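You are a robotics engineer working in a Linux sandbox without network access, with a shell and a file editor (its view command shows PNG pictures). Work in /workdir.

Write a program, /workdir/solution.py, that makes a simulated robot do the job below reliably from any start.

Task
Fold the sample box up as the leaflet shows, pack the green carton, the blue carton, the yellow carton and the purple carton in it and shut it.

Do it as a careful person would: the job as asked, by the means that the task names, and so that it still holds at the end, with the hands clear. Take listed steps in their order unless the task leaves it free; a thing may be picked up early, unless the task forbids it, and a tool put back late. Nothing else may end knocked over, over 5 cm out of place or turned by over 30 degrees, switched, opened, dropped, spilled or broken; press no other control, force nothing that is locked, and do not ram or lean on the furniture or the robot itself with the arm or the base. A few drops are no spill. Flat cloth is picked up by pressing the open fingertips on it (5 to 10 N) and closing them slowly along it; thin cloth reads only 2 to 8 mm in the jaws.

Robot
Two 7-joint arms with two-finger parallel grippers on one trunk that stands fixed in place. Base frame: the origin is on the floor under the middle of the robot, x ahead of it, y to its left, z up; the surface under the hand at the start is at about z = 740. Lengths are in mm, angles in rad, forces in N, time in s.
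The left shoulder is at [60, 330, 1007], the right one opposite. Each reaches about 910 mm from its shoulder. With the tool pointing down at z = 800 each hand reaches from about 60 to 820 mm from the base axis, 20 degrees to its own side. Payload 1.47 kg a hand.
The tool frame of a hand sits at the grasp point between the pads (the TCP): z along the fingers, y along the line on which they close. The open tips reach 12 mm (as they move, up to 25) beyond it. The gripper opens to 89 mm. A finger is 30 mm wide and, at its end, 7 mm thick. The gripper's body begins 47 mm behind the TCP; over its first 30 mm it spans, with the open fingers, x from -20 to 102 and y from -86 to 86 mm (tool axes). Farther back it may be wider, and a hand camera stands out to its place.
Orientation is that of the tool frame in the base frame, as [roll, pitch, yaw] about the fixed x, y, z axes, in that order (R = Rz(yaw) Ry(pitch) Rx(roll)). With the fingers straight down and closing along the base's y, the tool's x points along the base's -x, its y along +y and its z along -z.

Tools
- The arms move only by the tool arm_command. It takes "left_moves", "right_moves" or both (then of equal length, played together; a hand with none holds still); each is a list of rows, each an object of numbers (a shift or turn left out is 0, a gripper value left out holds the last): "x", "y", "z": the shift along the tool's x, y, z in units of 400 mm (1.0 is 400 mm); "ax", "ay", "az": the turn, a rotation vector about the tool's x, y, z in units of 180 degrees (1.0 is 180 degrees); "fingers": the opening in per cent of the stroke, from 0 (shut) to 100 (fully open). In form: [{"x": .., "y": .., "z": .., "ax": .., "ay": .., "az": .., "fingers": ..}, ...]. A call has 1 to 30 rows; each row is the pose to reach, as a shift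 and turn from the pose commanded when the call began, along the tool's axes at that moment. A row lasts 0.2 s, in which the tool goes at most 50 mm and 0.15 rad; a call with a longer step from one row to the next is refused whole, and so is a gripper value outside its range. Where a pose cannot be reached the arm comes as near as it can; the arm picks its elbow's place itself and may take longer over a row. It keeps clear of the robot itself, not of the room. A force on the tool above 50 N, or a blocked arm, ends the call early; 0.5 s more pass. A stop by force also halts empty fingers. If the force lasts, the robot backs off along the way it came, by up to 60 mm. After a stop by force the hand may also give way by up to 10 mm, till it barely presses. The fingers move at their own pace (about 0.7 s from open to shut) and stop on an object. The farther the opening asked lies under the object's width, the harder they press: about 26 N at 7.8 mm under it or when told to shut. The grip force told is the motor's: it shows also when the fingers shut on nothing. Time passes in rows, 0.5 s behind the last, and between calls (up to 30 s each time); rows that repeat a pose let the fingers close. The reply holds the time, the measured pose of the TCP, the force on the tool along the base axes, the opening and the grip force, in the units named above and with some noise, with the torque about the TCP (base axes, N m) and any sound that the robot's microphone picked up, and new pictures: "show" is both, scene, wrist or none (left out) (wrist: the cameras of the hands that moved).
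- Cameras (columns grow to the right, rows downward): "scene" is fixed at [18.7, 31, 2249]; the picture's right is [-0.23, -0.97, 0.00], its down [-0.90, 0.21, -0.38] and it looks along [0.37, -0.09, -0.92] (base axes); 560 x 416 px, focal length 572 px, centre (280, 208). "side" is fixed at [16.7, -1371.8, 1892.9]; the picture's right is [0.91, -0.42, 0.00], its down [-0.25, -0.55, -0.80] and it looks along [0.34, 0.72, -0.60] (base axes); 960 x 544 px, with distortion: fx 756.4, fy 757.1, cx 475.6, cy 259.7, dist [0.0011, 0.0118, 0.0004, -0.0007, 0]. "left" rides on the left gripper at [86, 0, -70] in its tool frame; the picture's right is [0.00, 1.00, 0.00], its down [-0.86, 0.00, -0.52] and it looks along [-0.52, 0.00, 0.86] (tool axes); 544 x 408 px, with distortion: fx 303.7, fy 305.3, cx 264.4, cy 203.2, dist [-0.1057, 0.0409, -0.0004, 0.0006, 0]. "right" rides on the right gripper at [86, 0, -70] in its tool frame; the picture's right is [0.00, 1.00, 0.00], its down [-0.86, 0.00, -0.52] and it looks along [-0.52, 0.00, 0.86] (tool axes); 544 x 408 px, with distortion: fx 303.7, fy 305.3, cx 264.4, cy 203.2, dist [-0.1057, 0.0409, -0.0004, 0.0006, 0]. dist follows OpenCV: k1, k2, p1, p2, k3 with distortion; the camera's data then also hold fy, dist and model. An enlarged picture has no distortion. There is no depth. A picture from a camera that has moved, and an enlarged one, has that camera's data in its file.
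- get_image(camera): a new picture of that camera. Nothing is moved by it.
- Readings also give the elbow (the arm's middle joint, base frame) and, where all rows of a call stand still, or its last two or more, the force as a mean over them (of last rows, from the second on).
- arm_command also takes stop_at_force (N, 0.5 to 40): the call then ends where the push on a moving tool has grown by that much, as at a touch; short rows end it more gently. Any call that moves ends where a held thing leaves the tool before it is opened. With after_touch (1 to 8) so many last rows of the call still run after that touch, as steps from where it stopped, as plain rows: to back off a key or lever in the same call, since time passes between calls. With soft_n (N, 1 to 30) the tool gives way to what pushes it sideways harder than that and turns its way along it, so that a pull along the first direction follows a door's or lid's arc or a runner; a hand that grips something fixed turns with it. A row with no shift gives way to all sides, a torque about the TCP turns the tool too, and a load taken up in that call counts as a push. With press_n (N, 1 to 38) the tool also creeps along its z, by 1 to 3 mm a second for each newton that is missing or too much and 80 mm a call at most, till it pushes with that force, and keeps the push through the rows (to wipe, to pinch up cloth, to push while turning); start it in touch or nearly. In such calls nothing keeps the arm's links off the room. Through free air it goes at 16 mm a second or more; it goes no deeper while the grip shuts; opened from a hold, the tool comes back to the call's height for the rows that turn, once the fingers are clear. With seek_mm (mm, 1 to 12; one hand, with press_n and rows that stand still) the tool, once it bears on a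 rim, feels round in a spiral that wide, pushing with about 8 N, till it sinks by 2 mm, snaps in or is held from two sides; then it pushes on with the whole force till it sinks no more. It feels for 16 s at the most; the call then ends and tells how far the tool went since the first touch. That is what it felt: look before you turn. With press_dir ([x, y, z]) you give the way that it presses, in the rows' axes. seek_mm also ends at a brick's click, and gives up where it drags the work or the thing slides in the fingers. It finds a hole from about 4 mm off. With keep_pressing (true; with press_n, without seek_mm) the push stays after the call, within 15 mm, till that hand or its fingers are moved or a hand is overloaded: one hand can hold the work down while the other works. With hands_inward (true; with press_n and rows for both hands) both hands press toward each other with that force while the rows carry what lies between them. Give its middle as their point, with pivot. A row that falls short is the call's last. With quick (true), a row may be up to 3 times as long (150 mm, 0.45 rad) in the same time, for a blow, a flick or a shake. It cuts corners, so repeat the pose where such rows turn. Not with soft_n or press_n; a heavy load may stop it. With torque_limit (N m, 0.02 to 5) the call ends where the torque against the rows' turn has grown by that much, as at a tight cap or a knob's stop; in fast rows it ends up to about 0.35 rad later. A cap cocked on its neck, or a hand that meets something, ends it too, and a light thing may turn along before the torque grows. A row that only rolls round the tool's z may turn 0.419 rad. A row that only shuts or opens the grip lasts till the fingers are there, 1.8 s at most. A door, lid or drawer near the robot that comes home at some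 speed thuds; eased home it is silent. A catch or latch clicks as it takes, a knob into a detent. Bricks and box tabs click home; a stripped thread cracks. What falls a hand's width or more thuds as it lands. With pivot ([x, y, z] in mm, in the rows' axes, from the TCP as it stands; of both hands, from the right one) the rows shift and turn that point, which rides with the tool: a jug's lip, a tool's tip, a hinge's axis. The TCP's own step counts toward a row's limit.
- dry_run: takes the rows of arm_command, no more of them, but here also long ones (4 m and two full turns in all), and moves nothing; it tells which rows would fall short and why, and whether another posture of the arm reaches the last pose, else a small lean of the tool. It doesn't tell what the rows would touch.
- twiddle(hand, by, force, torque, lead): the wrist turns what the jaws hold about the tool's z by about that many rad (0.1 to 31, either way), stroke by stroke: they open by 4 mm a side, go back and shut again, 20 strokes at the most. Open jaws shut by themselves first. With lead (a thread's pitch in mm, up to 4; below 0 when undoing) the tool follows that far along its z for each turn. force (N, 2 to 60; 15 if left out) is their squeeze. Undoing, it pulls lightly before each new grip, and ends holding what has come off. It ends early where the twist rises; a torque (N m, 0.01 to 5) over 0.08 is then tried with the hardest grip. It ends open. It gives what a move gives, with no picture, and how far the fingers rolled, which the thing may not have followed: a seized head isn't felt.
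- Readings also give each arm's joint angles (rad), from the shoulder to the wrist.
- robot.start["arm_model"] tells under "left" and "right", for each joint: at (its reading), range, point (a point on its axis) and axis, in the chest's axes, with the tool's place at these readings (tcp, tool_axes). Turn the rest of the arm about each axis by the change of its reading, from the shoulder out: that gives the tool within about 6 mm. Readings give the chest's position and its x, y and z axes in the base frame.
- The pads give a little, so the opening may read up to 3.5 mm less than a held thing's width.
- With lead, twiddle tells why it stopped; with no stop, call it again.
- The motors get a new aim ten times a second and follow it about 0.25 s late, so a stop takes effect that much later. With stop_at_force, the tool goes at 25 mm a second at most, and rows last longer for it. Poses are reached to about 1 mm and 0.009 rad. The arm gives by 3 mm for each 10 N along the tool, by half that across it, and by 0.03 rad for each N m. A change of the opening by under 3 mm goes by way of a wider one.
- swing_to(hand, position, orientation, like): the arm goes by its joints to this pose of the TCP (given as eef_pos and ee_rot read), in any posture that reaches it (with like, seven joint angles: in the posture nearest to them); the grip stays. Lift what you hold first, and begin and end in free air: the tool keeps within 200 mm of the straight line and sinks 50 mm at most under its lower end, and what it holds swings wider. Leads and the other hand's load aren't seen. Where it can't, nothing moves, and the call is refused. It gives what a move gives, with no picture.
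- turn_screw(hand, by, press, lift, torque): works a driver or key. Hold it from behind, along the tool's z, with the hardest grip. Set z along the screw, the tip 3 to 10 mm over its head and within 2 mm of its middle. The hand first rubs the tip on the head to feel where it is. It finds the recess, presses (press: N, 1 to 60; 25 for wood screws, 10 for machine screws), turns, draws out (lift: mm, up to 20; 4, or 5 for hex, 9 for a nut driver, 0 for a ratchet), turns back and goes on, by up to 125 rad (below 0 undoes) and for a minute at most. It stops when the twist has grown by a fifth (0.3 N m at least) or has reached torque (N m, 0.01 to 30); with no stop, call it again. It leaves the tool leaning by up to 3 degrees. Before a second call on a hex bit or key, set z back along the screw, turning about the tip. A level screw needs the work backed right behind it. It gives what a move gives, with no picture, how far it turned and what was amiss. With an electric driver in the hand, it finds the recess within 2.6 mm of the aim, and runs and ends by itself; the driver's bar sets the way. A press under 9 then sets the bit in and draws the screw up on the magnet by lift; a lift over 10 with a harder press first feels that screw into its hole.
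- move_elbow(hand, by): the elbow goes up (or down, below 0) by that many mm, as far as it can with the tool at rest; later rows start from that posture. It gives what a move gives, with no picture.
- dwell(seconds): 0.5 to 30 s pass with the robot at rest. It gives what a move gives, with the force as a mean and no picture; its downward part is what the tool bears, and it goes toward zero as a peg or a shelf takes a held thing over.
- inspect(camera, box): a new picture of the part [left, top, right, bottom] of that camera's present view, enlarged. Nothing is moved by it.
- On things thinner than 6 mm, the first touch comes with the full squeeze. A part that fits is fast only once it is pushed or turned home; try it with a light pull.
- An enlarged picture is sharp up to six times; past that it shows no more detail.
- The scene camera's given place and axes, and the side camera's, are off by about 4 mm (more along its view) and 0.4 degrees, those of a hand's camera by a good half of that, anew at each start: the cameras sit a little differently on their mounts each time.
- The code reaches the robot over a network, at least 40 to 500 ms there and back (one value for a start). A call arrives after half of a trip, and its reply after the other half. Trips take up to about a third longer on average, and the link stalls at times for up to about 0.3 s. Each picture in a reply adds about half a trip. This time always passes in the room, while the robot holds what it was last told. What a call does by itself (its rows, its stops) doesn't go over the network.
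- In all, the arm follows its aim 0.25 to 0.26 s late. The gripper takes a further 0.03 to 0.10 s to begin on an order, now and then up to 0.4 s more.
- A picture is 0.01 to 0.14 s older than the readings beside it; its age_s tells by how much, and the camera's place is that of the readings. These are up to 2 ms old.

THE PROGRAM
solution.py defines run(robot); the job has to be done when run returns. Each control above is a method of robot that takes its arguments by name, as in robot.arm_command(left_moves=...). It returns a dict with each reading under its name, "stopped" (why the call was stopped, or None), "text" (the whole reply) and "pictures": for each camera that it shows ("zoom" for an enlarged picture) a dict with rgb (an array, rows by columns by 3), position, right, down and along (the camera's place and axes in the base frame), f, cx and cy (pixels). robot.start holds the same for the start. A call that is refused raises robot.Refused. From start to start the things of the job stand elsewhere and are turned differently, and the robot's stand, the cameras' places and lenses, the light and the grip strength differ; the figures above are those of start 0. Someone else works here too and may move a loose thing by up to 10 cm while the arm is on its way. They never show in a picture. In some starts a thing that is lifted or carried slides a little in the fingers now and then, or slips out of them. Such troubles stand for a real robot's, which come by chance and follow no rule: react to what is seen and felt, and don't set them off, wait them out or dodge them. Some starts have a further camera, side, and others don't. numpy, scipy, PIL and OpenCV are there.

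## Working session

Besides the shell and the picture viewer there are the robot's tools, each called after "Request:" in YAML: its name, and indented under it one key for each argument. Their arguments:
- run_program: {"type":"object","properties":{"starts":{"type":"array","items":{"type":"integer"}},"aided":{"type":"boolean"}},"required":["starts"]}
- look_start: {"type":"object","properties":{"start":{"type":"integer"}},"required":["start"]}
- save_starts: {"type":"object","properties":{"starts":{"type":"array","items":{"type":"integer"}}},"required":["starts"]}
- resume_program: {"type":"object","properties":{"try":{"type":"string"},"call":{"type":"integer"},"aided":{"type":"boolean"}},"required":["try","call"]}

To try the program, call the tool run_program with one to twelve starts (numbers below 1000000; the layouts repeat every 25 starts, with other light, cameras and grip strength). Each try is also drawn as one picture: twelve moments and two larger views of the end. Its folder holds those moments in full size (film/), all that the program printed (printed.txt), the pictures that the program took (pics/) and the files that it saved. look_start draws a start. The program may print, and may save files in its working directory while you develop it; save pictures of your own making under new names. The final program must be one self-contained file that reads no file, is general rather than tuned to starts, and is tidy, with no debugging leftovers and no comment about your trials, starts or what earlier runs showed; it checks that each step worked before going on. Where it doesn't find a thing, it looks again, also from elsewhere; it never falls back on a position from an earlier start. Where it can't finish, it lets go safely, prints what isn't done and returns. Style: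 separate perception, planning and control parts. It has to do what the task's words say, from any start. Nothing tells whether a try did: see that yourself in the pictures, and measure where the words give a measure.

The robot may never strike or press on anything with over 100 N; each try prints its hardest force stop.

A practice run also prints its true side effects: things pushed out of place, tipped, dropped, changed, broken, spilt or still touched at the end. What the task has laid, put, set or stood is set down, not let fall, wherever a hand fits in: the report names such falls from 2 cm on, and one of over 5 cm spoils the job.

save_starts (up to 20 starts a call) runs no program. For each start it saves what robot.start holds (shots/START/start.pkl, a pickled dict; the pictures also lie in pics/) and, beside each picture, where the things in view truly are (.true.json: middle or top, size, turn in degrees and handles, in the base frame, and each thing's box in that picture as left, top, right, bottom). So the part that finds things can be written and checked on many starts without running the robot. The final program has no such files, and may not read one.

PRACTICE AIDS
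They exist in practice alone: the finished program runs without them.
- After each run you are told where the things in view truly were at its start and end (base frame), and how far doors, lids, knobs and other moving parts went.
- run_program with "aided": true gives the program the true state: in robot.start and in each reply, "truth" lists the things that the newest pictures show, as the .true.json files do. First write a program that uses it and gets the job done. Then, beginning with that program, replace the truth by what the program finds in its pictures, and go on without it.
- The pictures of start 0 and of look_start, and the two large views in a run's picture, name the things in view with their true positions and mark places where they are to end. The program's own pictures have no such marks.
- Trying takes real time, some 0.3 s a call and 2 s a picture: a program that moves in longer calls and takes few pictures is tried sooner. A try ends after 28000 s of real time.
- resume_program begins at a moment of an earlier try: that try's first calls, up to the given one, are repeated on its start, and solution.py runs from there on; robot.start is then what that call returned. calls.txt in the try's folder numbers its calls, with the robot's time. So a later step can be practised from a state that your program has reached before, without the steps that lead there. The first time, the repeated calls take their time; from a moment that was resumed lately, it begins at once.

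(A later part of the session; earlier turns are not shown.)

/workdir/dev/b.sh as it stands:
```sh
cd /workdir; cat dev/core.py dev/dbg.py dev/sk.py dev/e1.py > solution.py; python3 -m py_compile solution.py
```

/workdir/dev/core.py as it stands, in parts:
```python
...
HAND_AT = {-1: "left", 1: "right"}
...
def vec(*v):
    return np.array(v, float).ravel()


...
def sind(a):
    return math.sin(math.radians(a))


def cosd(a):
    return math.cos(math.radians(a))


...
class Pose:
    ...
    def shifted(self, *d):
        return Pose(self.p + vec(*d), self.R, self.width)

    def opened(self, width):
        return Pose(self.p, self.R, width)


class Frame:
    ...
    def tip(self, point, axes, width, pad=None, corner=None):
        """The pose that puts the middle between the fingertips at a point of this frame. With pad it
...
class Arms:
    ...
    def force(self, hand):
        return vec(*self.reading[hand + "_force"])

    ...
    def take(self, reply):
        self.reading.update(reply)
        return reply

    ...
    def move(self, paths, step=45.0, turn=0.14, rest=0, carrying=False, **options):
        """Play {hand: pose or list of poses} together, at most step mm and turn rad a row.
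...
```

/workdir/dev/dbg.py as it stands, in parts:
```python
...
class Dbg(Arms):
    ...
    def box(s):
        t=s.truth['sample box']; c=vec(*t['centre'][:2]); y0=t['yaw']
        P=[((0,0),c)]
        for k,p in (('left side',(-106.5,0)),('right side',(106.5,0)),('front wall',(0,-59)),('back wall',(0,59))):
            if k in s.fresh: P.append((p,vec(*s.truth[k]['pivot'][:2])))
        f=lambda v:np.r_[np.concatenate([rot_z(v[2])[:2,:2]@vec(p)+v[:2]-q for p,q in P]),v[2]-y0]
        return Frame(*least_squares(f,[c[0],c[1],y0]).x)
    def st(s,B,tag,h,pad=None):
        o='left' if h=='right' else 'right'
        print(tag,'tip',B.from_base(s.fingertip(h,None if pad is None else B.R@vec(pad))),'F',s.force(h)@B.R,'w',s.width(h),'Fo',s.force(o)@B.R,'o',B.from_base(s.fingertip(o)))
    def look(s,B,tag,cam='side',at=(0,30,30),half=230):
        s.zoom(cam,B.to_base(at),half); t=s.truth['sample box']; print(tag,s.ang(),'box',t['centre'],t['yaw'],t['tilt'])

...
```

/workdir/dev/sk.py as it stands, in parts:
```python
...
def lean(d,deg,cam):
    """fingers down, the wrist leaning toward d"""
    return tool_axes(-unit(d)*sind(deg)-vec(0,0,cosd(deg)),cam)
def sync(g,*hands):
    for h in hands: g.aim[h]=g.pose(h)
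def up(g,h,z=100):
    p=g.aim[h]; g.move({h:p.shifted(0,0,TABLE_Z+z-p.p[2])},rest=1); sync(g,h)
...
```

```bash
cd /workdir
tail -3 runs/023_start0/calls.txt
cat >> dev/sk.py <<'EOF'
def hold2(g,B,h,at,A,N=24,z0=90):
    out=-A[:,2]*vec(1,1,0)
    g.move({h:[B.tip((*at,z0),A,0),B.tip((*at,16),A,0)]},rest=1); sync(g,h)
    z=3+15*abs(A[2,0])*0.6
    g.move({h:B.tip((*at,z),A,0)},step=5)
    g.move({h:B.tip(vec(*at,z)+N*(0.27*out+vec(0,-0.17,0)),A,0)},step=1,rest=4,press_n=N,press_dir=(-g.aim[h].R[2]).tolist(),keep_pressing=True)
    g.st(B,'hold',h)
def unhold2(g,B,h,z=110):
    N=g.force(h)[2]; out=-(B.R.T@g.aim[h].R[:,2])*vec(1,1,0)
    g.move({h:g.aim[h].shifted(B.R@(N*(vec(0,0.17,0.58)-0.27*out)))},step=5); up(g,h,z+14)
def seat(g,B):
    h='right'; A=lean((0,-1,0),0,(-1,0,0))
    g.move({h:[B.tip((50,-54,70),A,0),B.tip((50,-54,45),A,0)]},rest=1); sync(g,h)
    g.move({h:B.tip((50,-54,25),A,0)},step=4,rest=2); g.st(B,'seat',h); g.look(B,' ')
    g.move({h:B.tip((50,-54,110),A,0)}); g.look(B,' seated')
def chain(g,B,X=55):
    h='right'; out=vec(0,1,0)
    def T(a,r,dz=0,w=50,deg=5): return B.tip((X,59+r*cosd(a),r*sind(a)+dz),lean(out,deg,(1,0,0)),w,out)
    g.move({h:[B.tip((X+60,100,120),lean(out,0,(0.5,1,0)),50),T(0,180,90),T(0,180,8)]},rest=1); sync(g,h)
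    g.move({h:[T(0,180,-0.3),T(0,162,-0.3)]},step=4,rest=1); g.st(B,'edge',h,out)
    g.move({h:[T(a,162+a/20,a/12) for a in np.linspace(0,36,10)[1:]]},step=8,rest=1); g.st(B,'lift',h,out); g.look(B,' ',at=(0,120,40))
    g.move({h:[T(32,185),T(15,195),T(5,190)]},step=25); g.look(B,' rest',at=(0,120,40))
    g.move({h:[T(a,168,-18,deg=5*(1-a/100)) for a in np.linspace(12,99,12)]},step=15,rest=1); g.st(B,'up',h,out); g.look(B,' ',at=(0,100,80))
def flap1(g,B,X=55):
    h='right'
    def T(a,lam,w=0):
        A=lean((0,-1,0),lam,(1,0,0)); return B.tip(vec(X,59+142.5*cosd(a),1.5+142.5*sind(a))-7*A[:,2],A,w)
    g.move({h:[T(99+8,0,40),T(99+4,0,20),T(99,0,0)]},rest=3); g.st(B,'pinch',h); g.look(B,' ',at=(0,100,80))
    g.move({h:[T(a,25*(1-a/99)) for a in np.linspace(99,50,6)[1:]]},step=15,rest=1); g.st(B,'half',h); g.look(B,' ',at=(0,100,80))
    g.move({h:[T(a,25*(1-a/99)) for a in np.linspace(50,0,6)[1:]]},step=15,rest=1); g.st(B,'down',h); g.look(B,' ',at=(0,130,30))
def over(g,B,h,hinge,out,r,a0,a1,cam,wait=6):
    out=vec(out); A=lean(out,6,cam)
    T=lambda d,z:B.tip(vec(*hinge,0)+out*d+vec(0,0,z),A,45,out)
    g.move({h:[T(r+14,40),T(r+14,3),T(r+3,3)]+[T(r*cosd(a)+1.5*sind(a),1.5+r*sind(a)-1.5*cosd(a)) for a in np.linspace(a0,a1,16)]},step=8)
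    g.take(g.robot.dwell(seconds=wait))
    g.st(B,'over',h,out); g.look(B,' ',at=(*hinge,20),half=150)
    g.move({h:[T(-0.8*r,0.8*r),T(-0.3*r,1.2*r),T(0.5*r,1.3*r),T(r,70)]},step=12)
def pry(g,B,h,hinge,out,L,cam,push=11.5):
    out=vec(out); A=lean(out,6,cam)
    T=lambda d,z:B.tip(vec(*hinge,0)+out*d+vec(0,0,z),A,45,out)
    g.move({h:[T(L+9,80),T(L+9,8)]},rest=1); sync(g,h)
    g.move({h:[T(L+9,-0.3),T(L-push,-0.3)]},step=4,rest=1)
    g.st(B,'edge',h,out)
    g.move({h:[T(L*cosd(a)-push,L*sind(a)-3*sind(a)**2) for a in range(4,57,4)]},step=4)
    g.st(B,'lift',h,out)
    g.move({h:[T(L-6,0.77*L)]},step=8)
def wing(g,B,s,final=170):
    h=HAND_AT[s]
    pry(g,B,h,(s*102,155),(s,0,0),27,(0,1,0),12.5)
    over(g,B,h,(s*102,155),(s,0,0),22,22,final,(0,1,0))
EOF
cat > dev/e1.py <<'EOF'

def run(robot):
    g=Dbg(robot); B=g.box()
    seat(g,B)
    g.move({'right':B.tip((150,0,110),lean((1,0,0),0,(0,1,0)),50)})
    unhold2(g,B,'left'); AL=lean((-1,0,0),12,(-1,0,0))
    hold2(g,B,'left',(-45,-20),AL); g.look(B,'held'); B=g.box()
    chain(g,B); flap1(g,B)
    unhold2(g,B,'left'); g.look(B,'free',at=(0,100,30))
    hold2(g,B,'left',(-45,145),AL,34,110); g.look(B,'held',at=(0,100,30))
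    p=g.aim['right']; g.move({'right':[p.opened(20),p.opened(20),p.opened(20).shifted(0,0,50)]},step=15)
    over(g,B,'right',(55,202.1),(0,1,0),22,40,190,(1,0,0)); g.look(B,'flap',at=(0,100,30))
    wing(g,B,1); g.look(B,'wing',at=(0,100,30))
EOF
sh dev/b.sh
```

```text
95 183.5 s inspect
96 185.2 s arm_command
97 185.4 s inspect
```

Request:
resume_program:
  try: "023_start0"
  call: 97
  aided: true

```text
start 0: the program ran to its end; ended at 287 s after 49 calls; force stops 0; side effects: sb box lid is still touched; picture: runs/024_start0/film.png
truly, at the start (base frame, mm): sample box middle [542.0, 40.0, 742.0], turned 166.0 degrees; green carton middle [721.0, 269.0, 750.0], turned -174.0 degrees; sample box inside top [541.0, 38.0, 743.0], turned 166.0 degrees; blue carton middle [690.0, 185.0, 750.0], turned -108.0 degrees; yellow carton middle [402.0, -325.0, 750.0], turned 160.0 degrees; purple carton middle [534.0, -446.0, 750.0], turned 95.0 degrees; sample box lid flap middle [490.0, -169.0, 742.0], turned to -0.0 degrees (shut 90.0, open 0.0); sample box right lid wing middle [394.0, -78.0, 742.0], turned to 0.0 degrees (shut 90.0, open 0.0); sample box lid middle [506.0, -104.0, 742.0], turned to 0.0 degrees (shut 90.0, open 0.0); sample box back wall middle [523.0, -35.0, 742.0], turned to -0.0 degrees (shut 90.0, open 0.0); sample box right back ear middle [403.0, -4.0, 742.0], turned to 0.0 degrees (shut 90.0, open 0.0); sample box left lid wing middle [616.0, -134.0, 742.0], turned to 0.0 degrees (shut 90.0, open 0.0); sample box left back ear middle [643.0, -64.0, 742.0], turned to 0.0 degrees (shut 90.0, open 0.0); sample box right side middle [421.0, 70.0, 742.0], turned to -0.0 degrees (shut 90.0, open 0.0); sample box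 left side middle [662.0, 10.0, 742.0], turned to -0.0 degrees (shut 90.0, open 0.0); sample box front wall middle [560.0, 114.0, 742.0], turned to -0.0 degrees (shut 90.0, open 0.0)
truly, at the end (base frame, mm): sample box middle [453.0, -23.0, 742.0], turned -90.0 degrees; green carton middle [721.0, 269.0, 750.0], turned -174.0 degrees; sample box inside top [454.0, -23.0, 744.0], turned -90.0 degrees; blue carton middle [690.0, 185.0, 750.0], turned -108.0 degrees; yellow carton middle [402.0, -325.0, 750.0], turned 160.0 degrees; purple carton middle [534.0, -446.0, 750.0], turned 95.0 degrees; sample box lid middle [601.0, -23.0, 741.0], turned to 0.2 degrees (shut 90.0, open 0.0); sample box left lid wing middle [603.0, 92.0, 741.0], turned to 0.6 degrees (shut 90.0, open 0.0); sample box right lid wing middle [603.0, -123.0, 754.0], turned to 96.9 degrees (shut 90.0, open 0.0); sample box back wall middle [529.0, -23.0, 741.0], turned to 0.5 degrees (shut 90.0, open 0.0); sample box lid flap middle [668.0, -23.0, 742.0], turned to 0.9 degrees (shut 90.0, open 0.0); sample box left back ear middle [507.0, 63.0, 759.0], turned to 93.4 degrees (shut 90.0, open 0.0); sample box right back ear middle [508.0, -109.0, 759.0], turned to 93.2 degrees (shut 90.0, open 0.0); sample box left side middle [453.0, 84.0, 760.0], turned to 90.3 degrees (shut 90.0, open 0.0); sample box right side middle [453.0, -129.0, 760.0], turned to 90.3 degrees (shut 90.0, open 0.0); sample box inner wall middle [401.0, -23.0, 760.0], turned to 86.4 degrees (shut 90.0, open 0.0)
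truly, parts that move: sample box lid flap turns from 90 (shut) to 0 (open) degrees: -0 at the start, -0 to 1 on the way, 0.9 at the end; sample box right lid wing turns from 90 (shut) to 0 (open) degrees: 0 at the start, 0 to 165.3 on the way, 96.9 at the end; sample box lid turns from 90 (shut) to 0 (open) degrees: 0 at the start, -0.6 to 0.2 on the way, 0.2 at the end; sample box back wall turns from 90 (shut) to 0 (open) degrees: -0 at the start, -0 to 0.5 on the way, 0.5 at the end; sample box right back ear turns from 90 (shut) to 0 (open) degrees: 0 at the start, 0 to 93.2 on the way, 93.2 at the end; sample box left lid wing turns from 90 (shut) to 0 (open) degrees: 0 at the start, 0 to 0.6 on the way, 0.6 at the end; sample box left back ear turns from 90 (shut) to 0 (open) degrees: 0 at the start, 0 to 93.5 on the way, 93.4 at the end; sample box right side turns from 90 (shut) to 0 (open) degrees: -0 at the start, -0 to 90.3 on the way, 90.3 at the end
89 fw=89 rbe=93 lid=-0 box [450.0, -21.0, 741.0] -89.0 0
hold tip [-44.3 -18.7   5.7] F [-4.2 -4.1 24.3] w 0.4 Fo [ 0.5 -1.2 -0.8] o [149.7  -0.2 109.9]
held lbe=94 ls=90 bw=0 wt=93 rfe=89 iw=86 lfe=89 fw=89 rs=90 rbe=93 box [451.0, -21.0, 741.0] -89.0 0
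edge tip [ 59.9 226.3   1.1] F [ 3.4  7.7 -0.8] w 51.8 Fo [-2.3 -4.  24.5] o [-44.3 -20.1   5.6]
lift tip [ 56.7 192.1  99. ] F [-0.6  0.6  0.3] w 50.4 Fo [-3.1 -4.3 23.6] o [-44.2 -20.2   5.6]
  lbe=93 ls=90 bw=0 wt=93 iw=86 lfe=89 fw=89 lid=-1 lf=1 rlw=0 box [450.0, -22.0, 741.0] -90.0 0
 rest lbe=93 ls=90 bw=0 wt=93 iw=86 lfe=89 fw=89 lid=-1 lf=1 rlw=0 box [450.0, -22.0, 741.0] -90.0 0
up tip [ 56.3  32.5 147.4] F [-0.8 -0.4 -0.8] w 50.4 Fo [-3.5 -3.4 23.7] o [-44.  -19.9   5.6]
  lbe=93 ls=90 bw=0 wt=93 rfe=89 iw=86 lfe=89 fw=89 rs=90 rbe=93 box [450.0, -22.0, 741.0] -90.0 0
pinch tip [ 56.3  36.1 148.4] F [-0.4 -1.1  0.1] w 0.1 Fo [-1.9 -3.4 23.9] o [-44.  -19.8   5.6]
  lbe=93 ls=90 bw=0 wt=93 rfe=89 iw=86 lfe=89 fw=89 rs=90 rbe=93 box [450.0, -22.0, 741.0] -90.0 0
half tip [ 56.2 148.6 116.6] F [-0.8  0.   0.6] w 0.1 Fo [-1.7 -3.4 22.7] o [-43.9 -19.7   5.6]
  lbe=93 ls=90 bw=0 wt=93 rfe=89 iw=86 lfe=89 fw=89 lid=-1 rlw=0 box [450.0, -22.0, 741.0] -90.0 0
down tip [ 56.1 199.6   8. ] F [ 0.2  0.5 -0.2] w 0.1 Fo [-2.1 -2.3 24.7] o [-43.9 -19.6   5.6]
  lbe=93 ls=90 bw=0 wt=93 iw=86 lfe=89 fw=89 lid=-1 lf=1 rlw=0 box [450.0, -23.0, 741.0] -90.0 0
free lbe=93 ls=90 bw=0 wt=92 iw=86 lfe=89 fw=89 lid=-1 lf=1 rlw=0 box [450.0, -22.0, 741.0] -90.0 0
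hold tip [-43.3 147.4   5.6] F [-3.  -7.3 34.1] w 0.4 Fo [-0.5  0.4  0.7] o [ 56.1 198.7   7.9]
held lbe=93 ls=90 bw=0 lfe=89 rs=90 rbe=93 lid=0 lf=1 rlw=0 llw=0 box [452.0, -23.0, 742.0] -90.0 1
over tip [ 56.3 183.2   2.2] F [1.2 1.  4.7] w 45.4 Fo [-3.9 -6.8 32.7] o [-43.2 147.7   5.6]
  lbe=93 ls=90 bw=0 lfe=89 rs=90 rbe=93 lid=0 lf=1 rlw=0 llw=0 box [452.0, -23.0, 742.0] -90.0 1
flap lbe=93 ls=90 bw=0 iw=86 lfe=89 rbe=93 lid=0 lf=1 rlw=0 llw=0 box [452.0, -23.0, 742.0] -90.0 1
edge tip [133.3 155.8   0.7] F [14.6 -0.9  1.6] w 48.2 Fo [-3.6 -6.5 33.6] o [-43.4 148.    5.3]
lift tip [113.5 156.7  26.7] F [ 7.  -2.7  8.4] w 46.9 Fo [-3.5 -4.5 32.6] o [-43.7 148.2   5.3]
over tip [ 81.3 155.    9.4] F [1.4 1.8 1.4] w 45.1 Fo [-3.9 -5.  32.7] o [-43.7 148.4   5.3]
  lbe=93 ls=90 bw=0 lfe=89 rs=90 rbe=93 lid=0 lf=1 rlw=165 llw=1 box [453.0, -23.0, 742.0] -90.0 1
wing lbe=93 ls=90 bw=0 lfe=89 rs=90 rbe=93 lid=0 lf=1 rlw=97 llw=1 box [453.0, -23.0, 742.0] -90.0 1
```

```bash
cd /workdir; ls; ls dev runs; cat dev/b.sh
```

```text
__pycache__
dev
pics
runs
shots
solution.py
start0
dev:
b.sh
core.py
dbg.py
e1.py
kin.py
lib0.py
m1.png
m2.png
mont.py
orth.py
ortho5.png
sk.py
util.py

runs:
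003_start5
004_start11
005_start11
006_start11
007_start11
008_start11
009_start5
010_start11
011_start11
012_start11
013_start11
014_start11
015_start11
016_start11
017_start0
018_start0
019_start0
020_start0
021_start0
022_start0
023_start0
024_start0
cd /workdir; cat dev/core.py dev/dbg.py dev/sk.py dev/e1.py > solution.py; python3 -m py_compile solution.py
```

```bash
cd /workdir; cat dev/core.py; cat dev/dbg.py
```

```text
import math
import re

import cv2
import numpy as np
from scipy.optimize import least_squares
from scipy.spatial.transform import Rotation

# =============================================================================
# Geometry
# =============================================================================

TABLE_Z = 740.0
STROKE = 88.9
FINGER_WIDTH = 30.0
HANDS = ("left", "right")
SIGN = {"left": -1, "right": 1}
HAND_AT = {-1: "left", 1: "right"}


class Trouble(Exception):
    """A step did not work and could not be put right."""


def vec(*v):
    return np.array(v, float).ravel()


def unit(v):
    v = np.asarray(v, float)
    return v / np.linalg.norm(v)


def sind(a):
    return math.sin(math.radians(a))


def cosd(a):
    return math.cos(math.radians(a))


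def wrap(a, period=360.0):
    return (a + period / 2) % period - period / 2


def rot(axis, degrees):
    return Rotation.from_rotvec(unit(axis) * math.radians(degrees)).as_matrix()


def rot_z(degrees):
    c, s = cosd(degrees), sind(degrees)
    return np.array([[c, -s, 0], [s, c, 0], [0, 0, 1.0]])


def tool_axes(fingers, camera):
    """Tool orientation from the way the fingers point and the side the camera is on."""
    z = unit(fingers)
    x = unit(vec(camera) - z * (vec(camera) @ z))
    return np.column_stack([x, np.cross(z, x), z])


def tip_reach(width):
    """How far the fingertips stand beyond the TCP at this opening."""
    return math.sqrt(55.0 ** 2 - (width / 2 - 9.0) ** 2) - 30.0


class Pose:
    """A TCP pose in the base frame, with an opening in mm (None keeps the last)."""

    def __init__(self, p, R, width=None):
        self.p, self.R, self.width = vec(p), R, width

    def shifted(self, *d):
        return Pose(self.p + vec(*d), self.R, self.width)

    def opened(self, width):
        return Pose(self.p, self.R, width)


class Frame:
    """An upright frame on the table top."""

    def __init__(self, x, y, yaw):
        self.x, self.y, self.yaw = float(x), float(y), float(yaw)
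        self.origin, self.R = vec(x, y, TABLE_Z), rot_z(yaw)

    def to_base(self, points):
        return np.asarray(points, float) @ self.R.T + self.origin

    def from_base(self, points):
        return (np.asarray(points, float) - self.origin) @ self.R

    def tip(self, point, axes, width, pad=None, corner=None):
        """The pose that puts the middle between the fingertips at a point of this frame. With pad it
        is the finger that lies in that direction, with corner the tip's corner in that direction."""
        p = vec(point) - axes[:, 2] * tip_reach(width)
        if pad is not None:
            p -= axes[:, 1] * np.sign(axes[:, 1] @ vec(pad)) * width / 2
        if corner is not None:
            p -= axes[:, 0] * np.sign(axes[:, 0] @ vec(corner)) * FINGER_WIDTH / 2
        return Pose(self.to_base(p), self.R @ axes, width)


# =============================================================================
# Control
# =============================================================================

class Kinematics:
    """Joint angles of one arm for a pose, with the elbow kept up."""

    def __init__(self, model, chest, chest_axes):
        self.at, self.range = vec(*model["at"]), np.array(model["range"])
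        self.points = np.array(model["point"]) @ chest_axes + chest
        self.axes = np.array(model["axis"]) @ chest_axes
        self.tcp = np.array(model["tcp"]) @ chest_axes + chest
        self.tool = (np.array(model["tool_axes"]) @ chest_axes).T

    def forward(self, q):
        p, R = self.tcp, self.tool
        for i in range(6, -1, -1):
            turn = Rotation.from_rotvec(unit(self.axes[i]) * (q[i] - self.at[i])).as_matrix()
            p, R = self.points[i] + turn @ (p - self.points[i]), turn @ R
        return p, R

    def inverse(self, pose):
        def error(q):
            p, R = self.forward(q)
            return np.r_[p - pose.p, 200 * Rotation.from_matrix(R @ pose.R.T).as_rotvec(), 5 * q[2]]

        seed = vec(0, 0, 0, 1.8, 0, 1.2, 0)
        return least_squares(error, seed, bounds=self.range.T).x


class Arms:
    """Moves the hands through absolute poses and keeps the latest readings."""

    def __init__(self, robot):
        self.robot, self.reading, self.sounds = robot, dict(robot.start), []
        start = robot.start
        self.kinematics = {h: Kinematics(start["arm_model"][h], vec(*start["chest position"]),
                                         np.array(start["chest axes"])) for h in HANDS}
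        self.aim = {h: self.pose(h) for h in HANDS}

    def pose(self, hand):
        R = Rotation.from_euler("xyz", self.reading[hand + "_ee_rot"]).as_matrix()
        return Pose(self.reading[hand + "_eef_pos"], R)

    def force(self, hand):
        return vec(*self.reading[hand + "_force"])

    def width(self, hand):
        return self.reading[hand + "_width"]

    def fingertip(self, hand, pad=None):
        pose, width = self.pose(hand), self.width(hand)
        p = pose.p + pose.R[:, 2] * tip_reach(width)
        if pad is not None:
            p += pose.R[:, 1] * np.sign(pose.R[:, 1] @ vec(pad)) * width / 2
        return p

    def take(self, reply):
        self.reading.update(reply)
        return reply

    def swing(self, hand, pose):
        like = self.kinematics[hand].inverse(pose)
        self.take(self.robot.swing_to(hand=hand, position=pose.p.tolist(), like=like.tolist(),
                                      orientation=Rotation.from_matrix(pose.R).as_euler("xyz").tolist()))
        self.aim[hand] = pose

    def move(self, paths, step=45.0, turn=0.14, rest=0, carrying=False, **options):
        """Play {hand: pose or list of poses} together, at most step mm and turn rad a row.
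        Card that springs out from between the fingers ends a call too; unless something is
        being carried, the move then goes on. Returns why the robot stopped early, or None."""
        rows = self._rows(paths, step, turn, rest)
        while len(next(iter(rows.values()))):
            part = {h: r[:30] for h, r in rows.items()}
            moves = {h + "_moves": [self._row(self.aim[h], pose) for pose in r] for h, r in part.items()}
            reply = self.take(self.robot.arm_command(**moves, **options))
            stop = reply["stopped"] or ("out of reach" if "out of reach" in reply["text"] else None)
            if not stop:
                self.aim.update({h: r[-1] for h, r in part.items()})
                rows = {h: r[30:] for h, r in rows.items()}
                continue
            self.settle(*HANDS)
            if carrying or "left the tool" not in stop:
                return stop
            done = int(re.search(r"row (\d+)", reply["text"]).group(1))
            rows = self._rows({h: r[min(done, len(r) - 1):] for h, r in rows.items()}, step + 1, turn + 0.005, 0)
        return None

    def settle(self, *hands):
        """Take the measured pose as the commanded one."""
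        self.aim.update({h: self.pose(h) for h in hands})

    def _rows(self, paths, step, turn, rest):
        paths = {h: p if isinstance(p, list) else [p] for h, p in paths.items()}
        last = {h: self.aim[h] for h in paths}
        rows = {h: [] for h in paths}
        for i in range(max(map(len, paths.values()))):
            goal = {h: p[min(i, len(p) - 1)] for h, p in paths.items()}
            turns = {h: Rotation.from_matrix(last[h].R.T @ goal[h].R).as_rotvec() for h in paths}
            count = max(1, *(math.ceil(max(np.linalg.norm(goal[h].p - last[h].p) / step,
                                           np.linalg.norm(turns[h]) / turn)) for h in paths))
            for h in paths:
                for k in np.arange(1, count + 1) / count:
                    rows[h].append(Pose(last[h].p + k * (goal[h].p - last[h].p),
                                        last[h].R @ Rotation.from_rotvec(k * turns[h]).as_matrix(),
                                        goal[h].width))
            last = goal
        return {h: r + r[-1:] * rest for h, r in rows.items()}

    @staticmethod
    def _row(origin, pose):
        shift = origin.R.T @ (pose.p - origin.p) / 400
        turn = Rotation.from_matrix(origin.R.T @ pose.R).as_rotvec() / math.pi
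        row = dict(zip(("x", "y", "z", "ax", "ay", "az"), np.r_[shift, turn].tolist()))
        if pose.width is not None:
            row["fingers"] = float(np.clip(100 * pose.width / STROKE, 0, 100))
        return row

np.set_printoptions(precision=1, suppress=True, linewidth=200)
class Dbg(Arms):
    def __init__(s,robot):
        s.truth={}; s.cams={}; s.fresh=set()
        if 'arm_model' not in robot.start: robot.start['arm_model']=_AM
        Arms.__init__(s,robot); s.take(robot.start)
        if not s.truth: s.pic('scene')
    def take(s,r):
        Arms.take(s,r)
        if r.get('truth'): s.truth.update({t['name'].replace('sample box ',''):t for t in r['truth']}); s.fresh={t['name'].replace('sample box ','') for t in r['truth']}
        for c,p in r.get('pictures',{}).items():
            if c!='zoom': s.cams[c]=p
        known=('time_s','left_','right_','chest','left joints','right joints')
        for l in r['text'].split('\n'):
            if not l.startswith(known) and 'times; it has' not in l and l.strip(): print('   !',l[:260])
        return r
    def zoom(s,cam,p,half):
        if cam not in s.cams: s.take(s.robot.get_image(camera=cam))
        c=s.cams[cam]
        d=np.asarray(p)-c['position']; z=d@c['along']
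        u=c['cx']+c['f']*(d@c['right'])/z; v=c['cy']+c['f']*(d@c['down'])/z; k=c['f']*half/z
        H,W=c['rgb'].shape[:2]; kv=k*H/W
        return s.take(s.robot.inspect(camera=cam,box=[int(max(0,u-k)),int(max(0,v-kv)),int(min(W,u+k)),int(min(H,v+kv))]))
    def pic(s,cam): return s.take(s.robot.get_image(camera=cam))
    def ang(s):
        ab=lambda k:''.join(w[0] for w in k.split()) if k!='lid' else 'lid'
        return ' '.join(f"{ab(k)}={t['now']:.0f}" for k,t in s.truth.items() if 'now' in t and k in s.fresh)
    def box(s):
        t=s.truth['sample box']; c=vec(*t['centre'][:2]); y0=t['yaw']
        P=[((0,0),c)]
        for k,p in (('left side',(-106.5,0)),('right side',(106.5,0)),('front wall',(0,-59)),('back wall',(0,59))):
            if k in s.fresh: P.append((p,vec(*s.truth[k]['pivot'][:2])))
        f=lambda v:np.r_[np.concatenate([rot_z(v[2])[:2,:2]@vec(p)+v[:2]-q for p,q in P]),v[2]-y0]
        return Frame(*least_squares(f,[c[0],c[1],y0]).x)
    def st(s,B,tag,h,pad=None):
        o='left' if h=='right' else 'right'
        print(tag,'tip',B.from_base(s.fingertip(h,None if pad is None else B.R@vec(pad))),'F',s.force(h)@B.R,'w',s.width(h),'Fo',s.force(o)@B.R,'o',B.from_base(s.fingertip(o)))
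    def look(s,B,tag,cam='side',at=(0,30,30),half=230):
        s.zoom(cam,B.to_base(at),half); t=s.truth['sample box']; print(tag,s.ang(),'box',t['centre'],t['yaw'],t['tilt'])

_AM={'left': {'at': [0.67387, -0.28397, -0.2597, 2.21814, -0.07714, 1.19956, -2.68885], 'range': [[-3.05433, 3.05433], [-2.02458, 2.05949], [-3.05433, 3.05433], [-0.05236, 3.15905], [-3.05433, 3.05433], [-1.65806, 3.10669], [-3.05433, 3.05433]], 'point': [[60.0, 330.0, 0.0], [60.0, 330.0, 0.0], [-4.1, 381.2, 281.3], [42.3, 361.4, 295.5], [357.2, 215.0, 243.2], [357.2, 215.0, 243.2], [425.6, 181.8, 146.2]], 'axis': [[0.0, 0.0, -1.0], [0.624, 0.7814, 0.0], [0.2189, -0.1748, -0.96], [0.4105, 0.909, -0.0719], [-0.8382, 0.4072, 0.3629], [0.437, 0.8995, 0.0], [0.0001, 0.0, 1.0]], 'slides': [False, False, False, False, False, False, False], 'tcp': [425.6, 181.8, -3.6], 'tool_axes': [[-1.0, -0.0005, 0.0001], [-0.0005, 1.0, 0.0], [-0.0001, 0.0, -1.0]]}, 'right': {'at': [-0.65677, 0.13317, -0.05812, 1.76296, 0.0082, 1.24564, 2.42444], 'range': [[-3.05433, 3.05433], [-2.02458, 2.05949], [-3.05433, 3.05433], [-0.05236, 3.15905], [-3.05433, 3.05433], [-1.65806, 3.10669], [-3.05433, 3.05433]], 'point': [[60.0, -330.0, 0.0], [60.0, -330.0, 0.0], [90.8, -353.8, 290.4], [130.1, -387.9, 283.4], [393.8, -617.0, 247.5], [393.8, -617.0, 247.5], [451.1, -667.0, 150.5]], 'axis': [[0.0, 0.0, 1.0], [0.6106, 0.7919, 0.0], [0.1051, -0.0811, 0.9911], [0.6552, 0.7554, -0.0077], [0.7142, -0.6228, -0.3193], [0.6572, 0.7537, 0.0], [0.0001, -0.0001, -1.0]], 'slides': [False, False, False, False, False, False, False], 'tcp': [451.1, -667.0, 0.7], 'tool_axes': [[-1.0, 0.0, -0.0001], [0.0, 1.0, -0.0001], [0.0001, -0.0001, -1.0]]}}
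```

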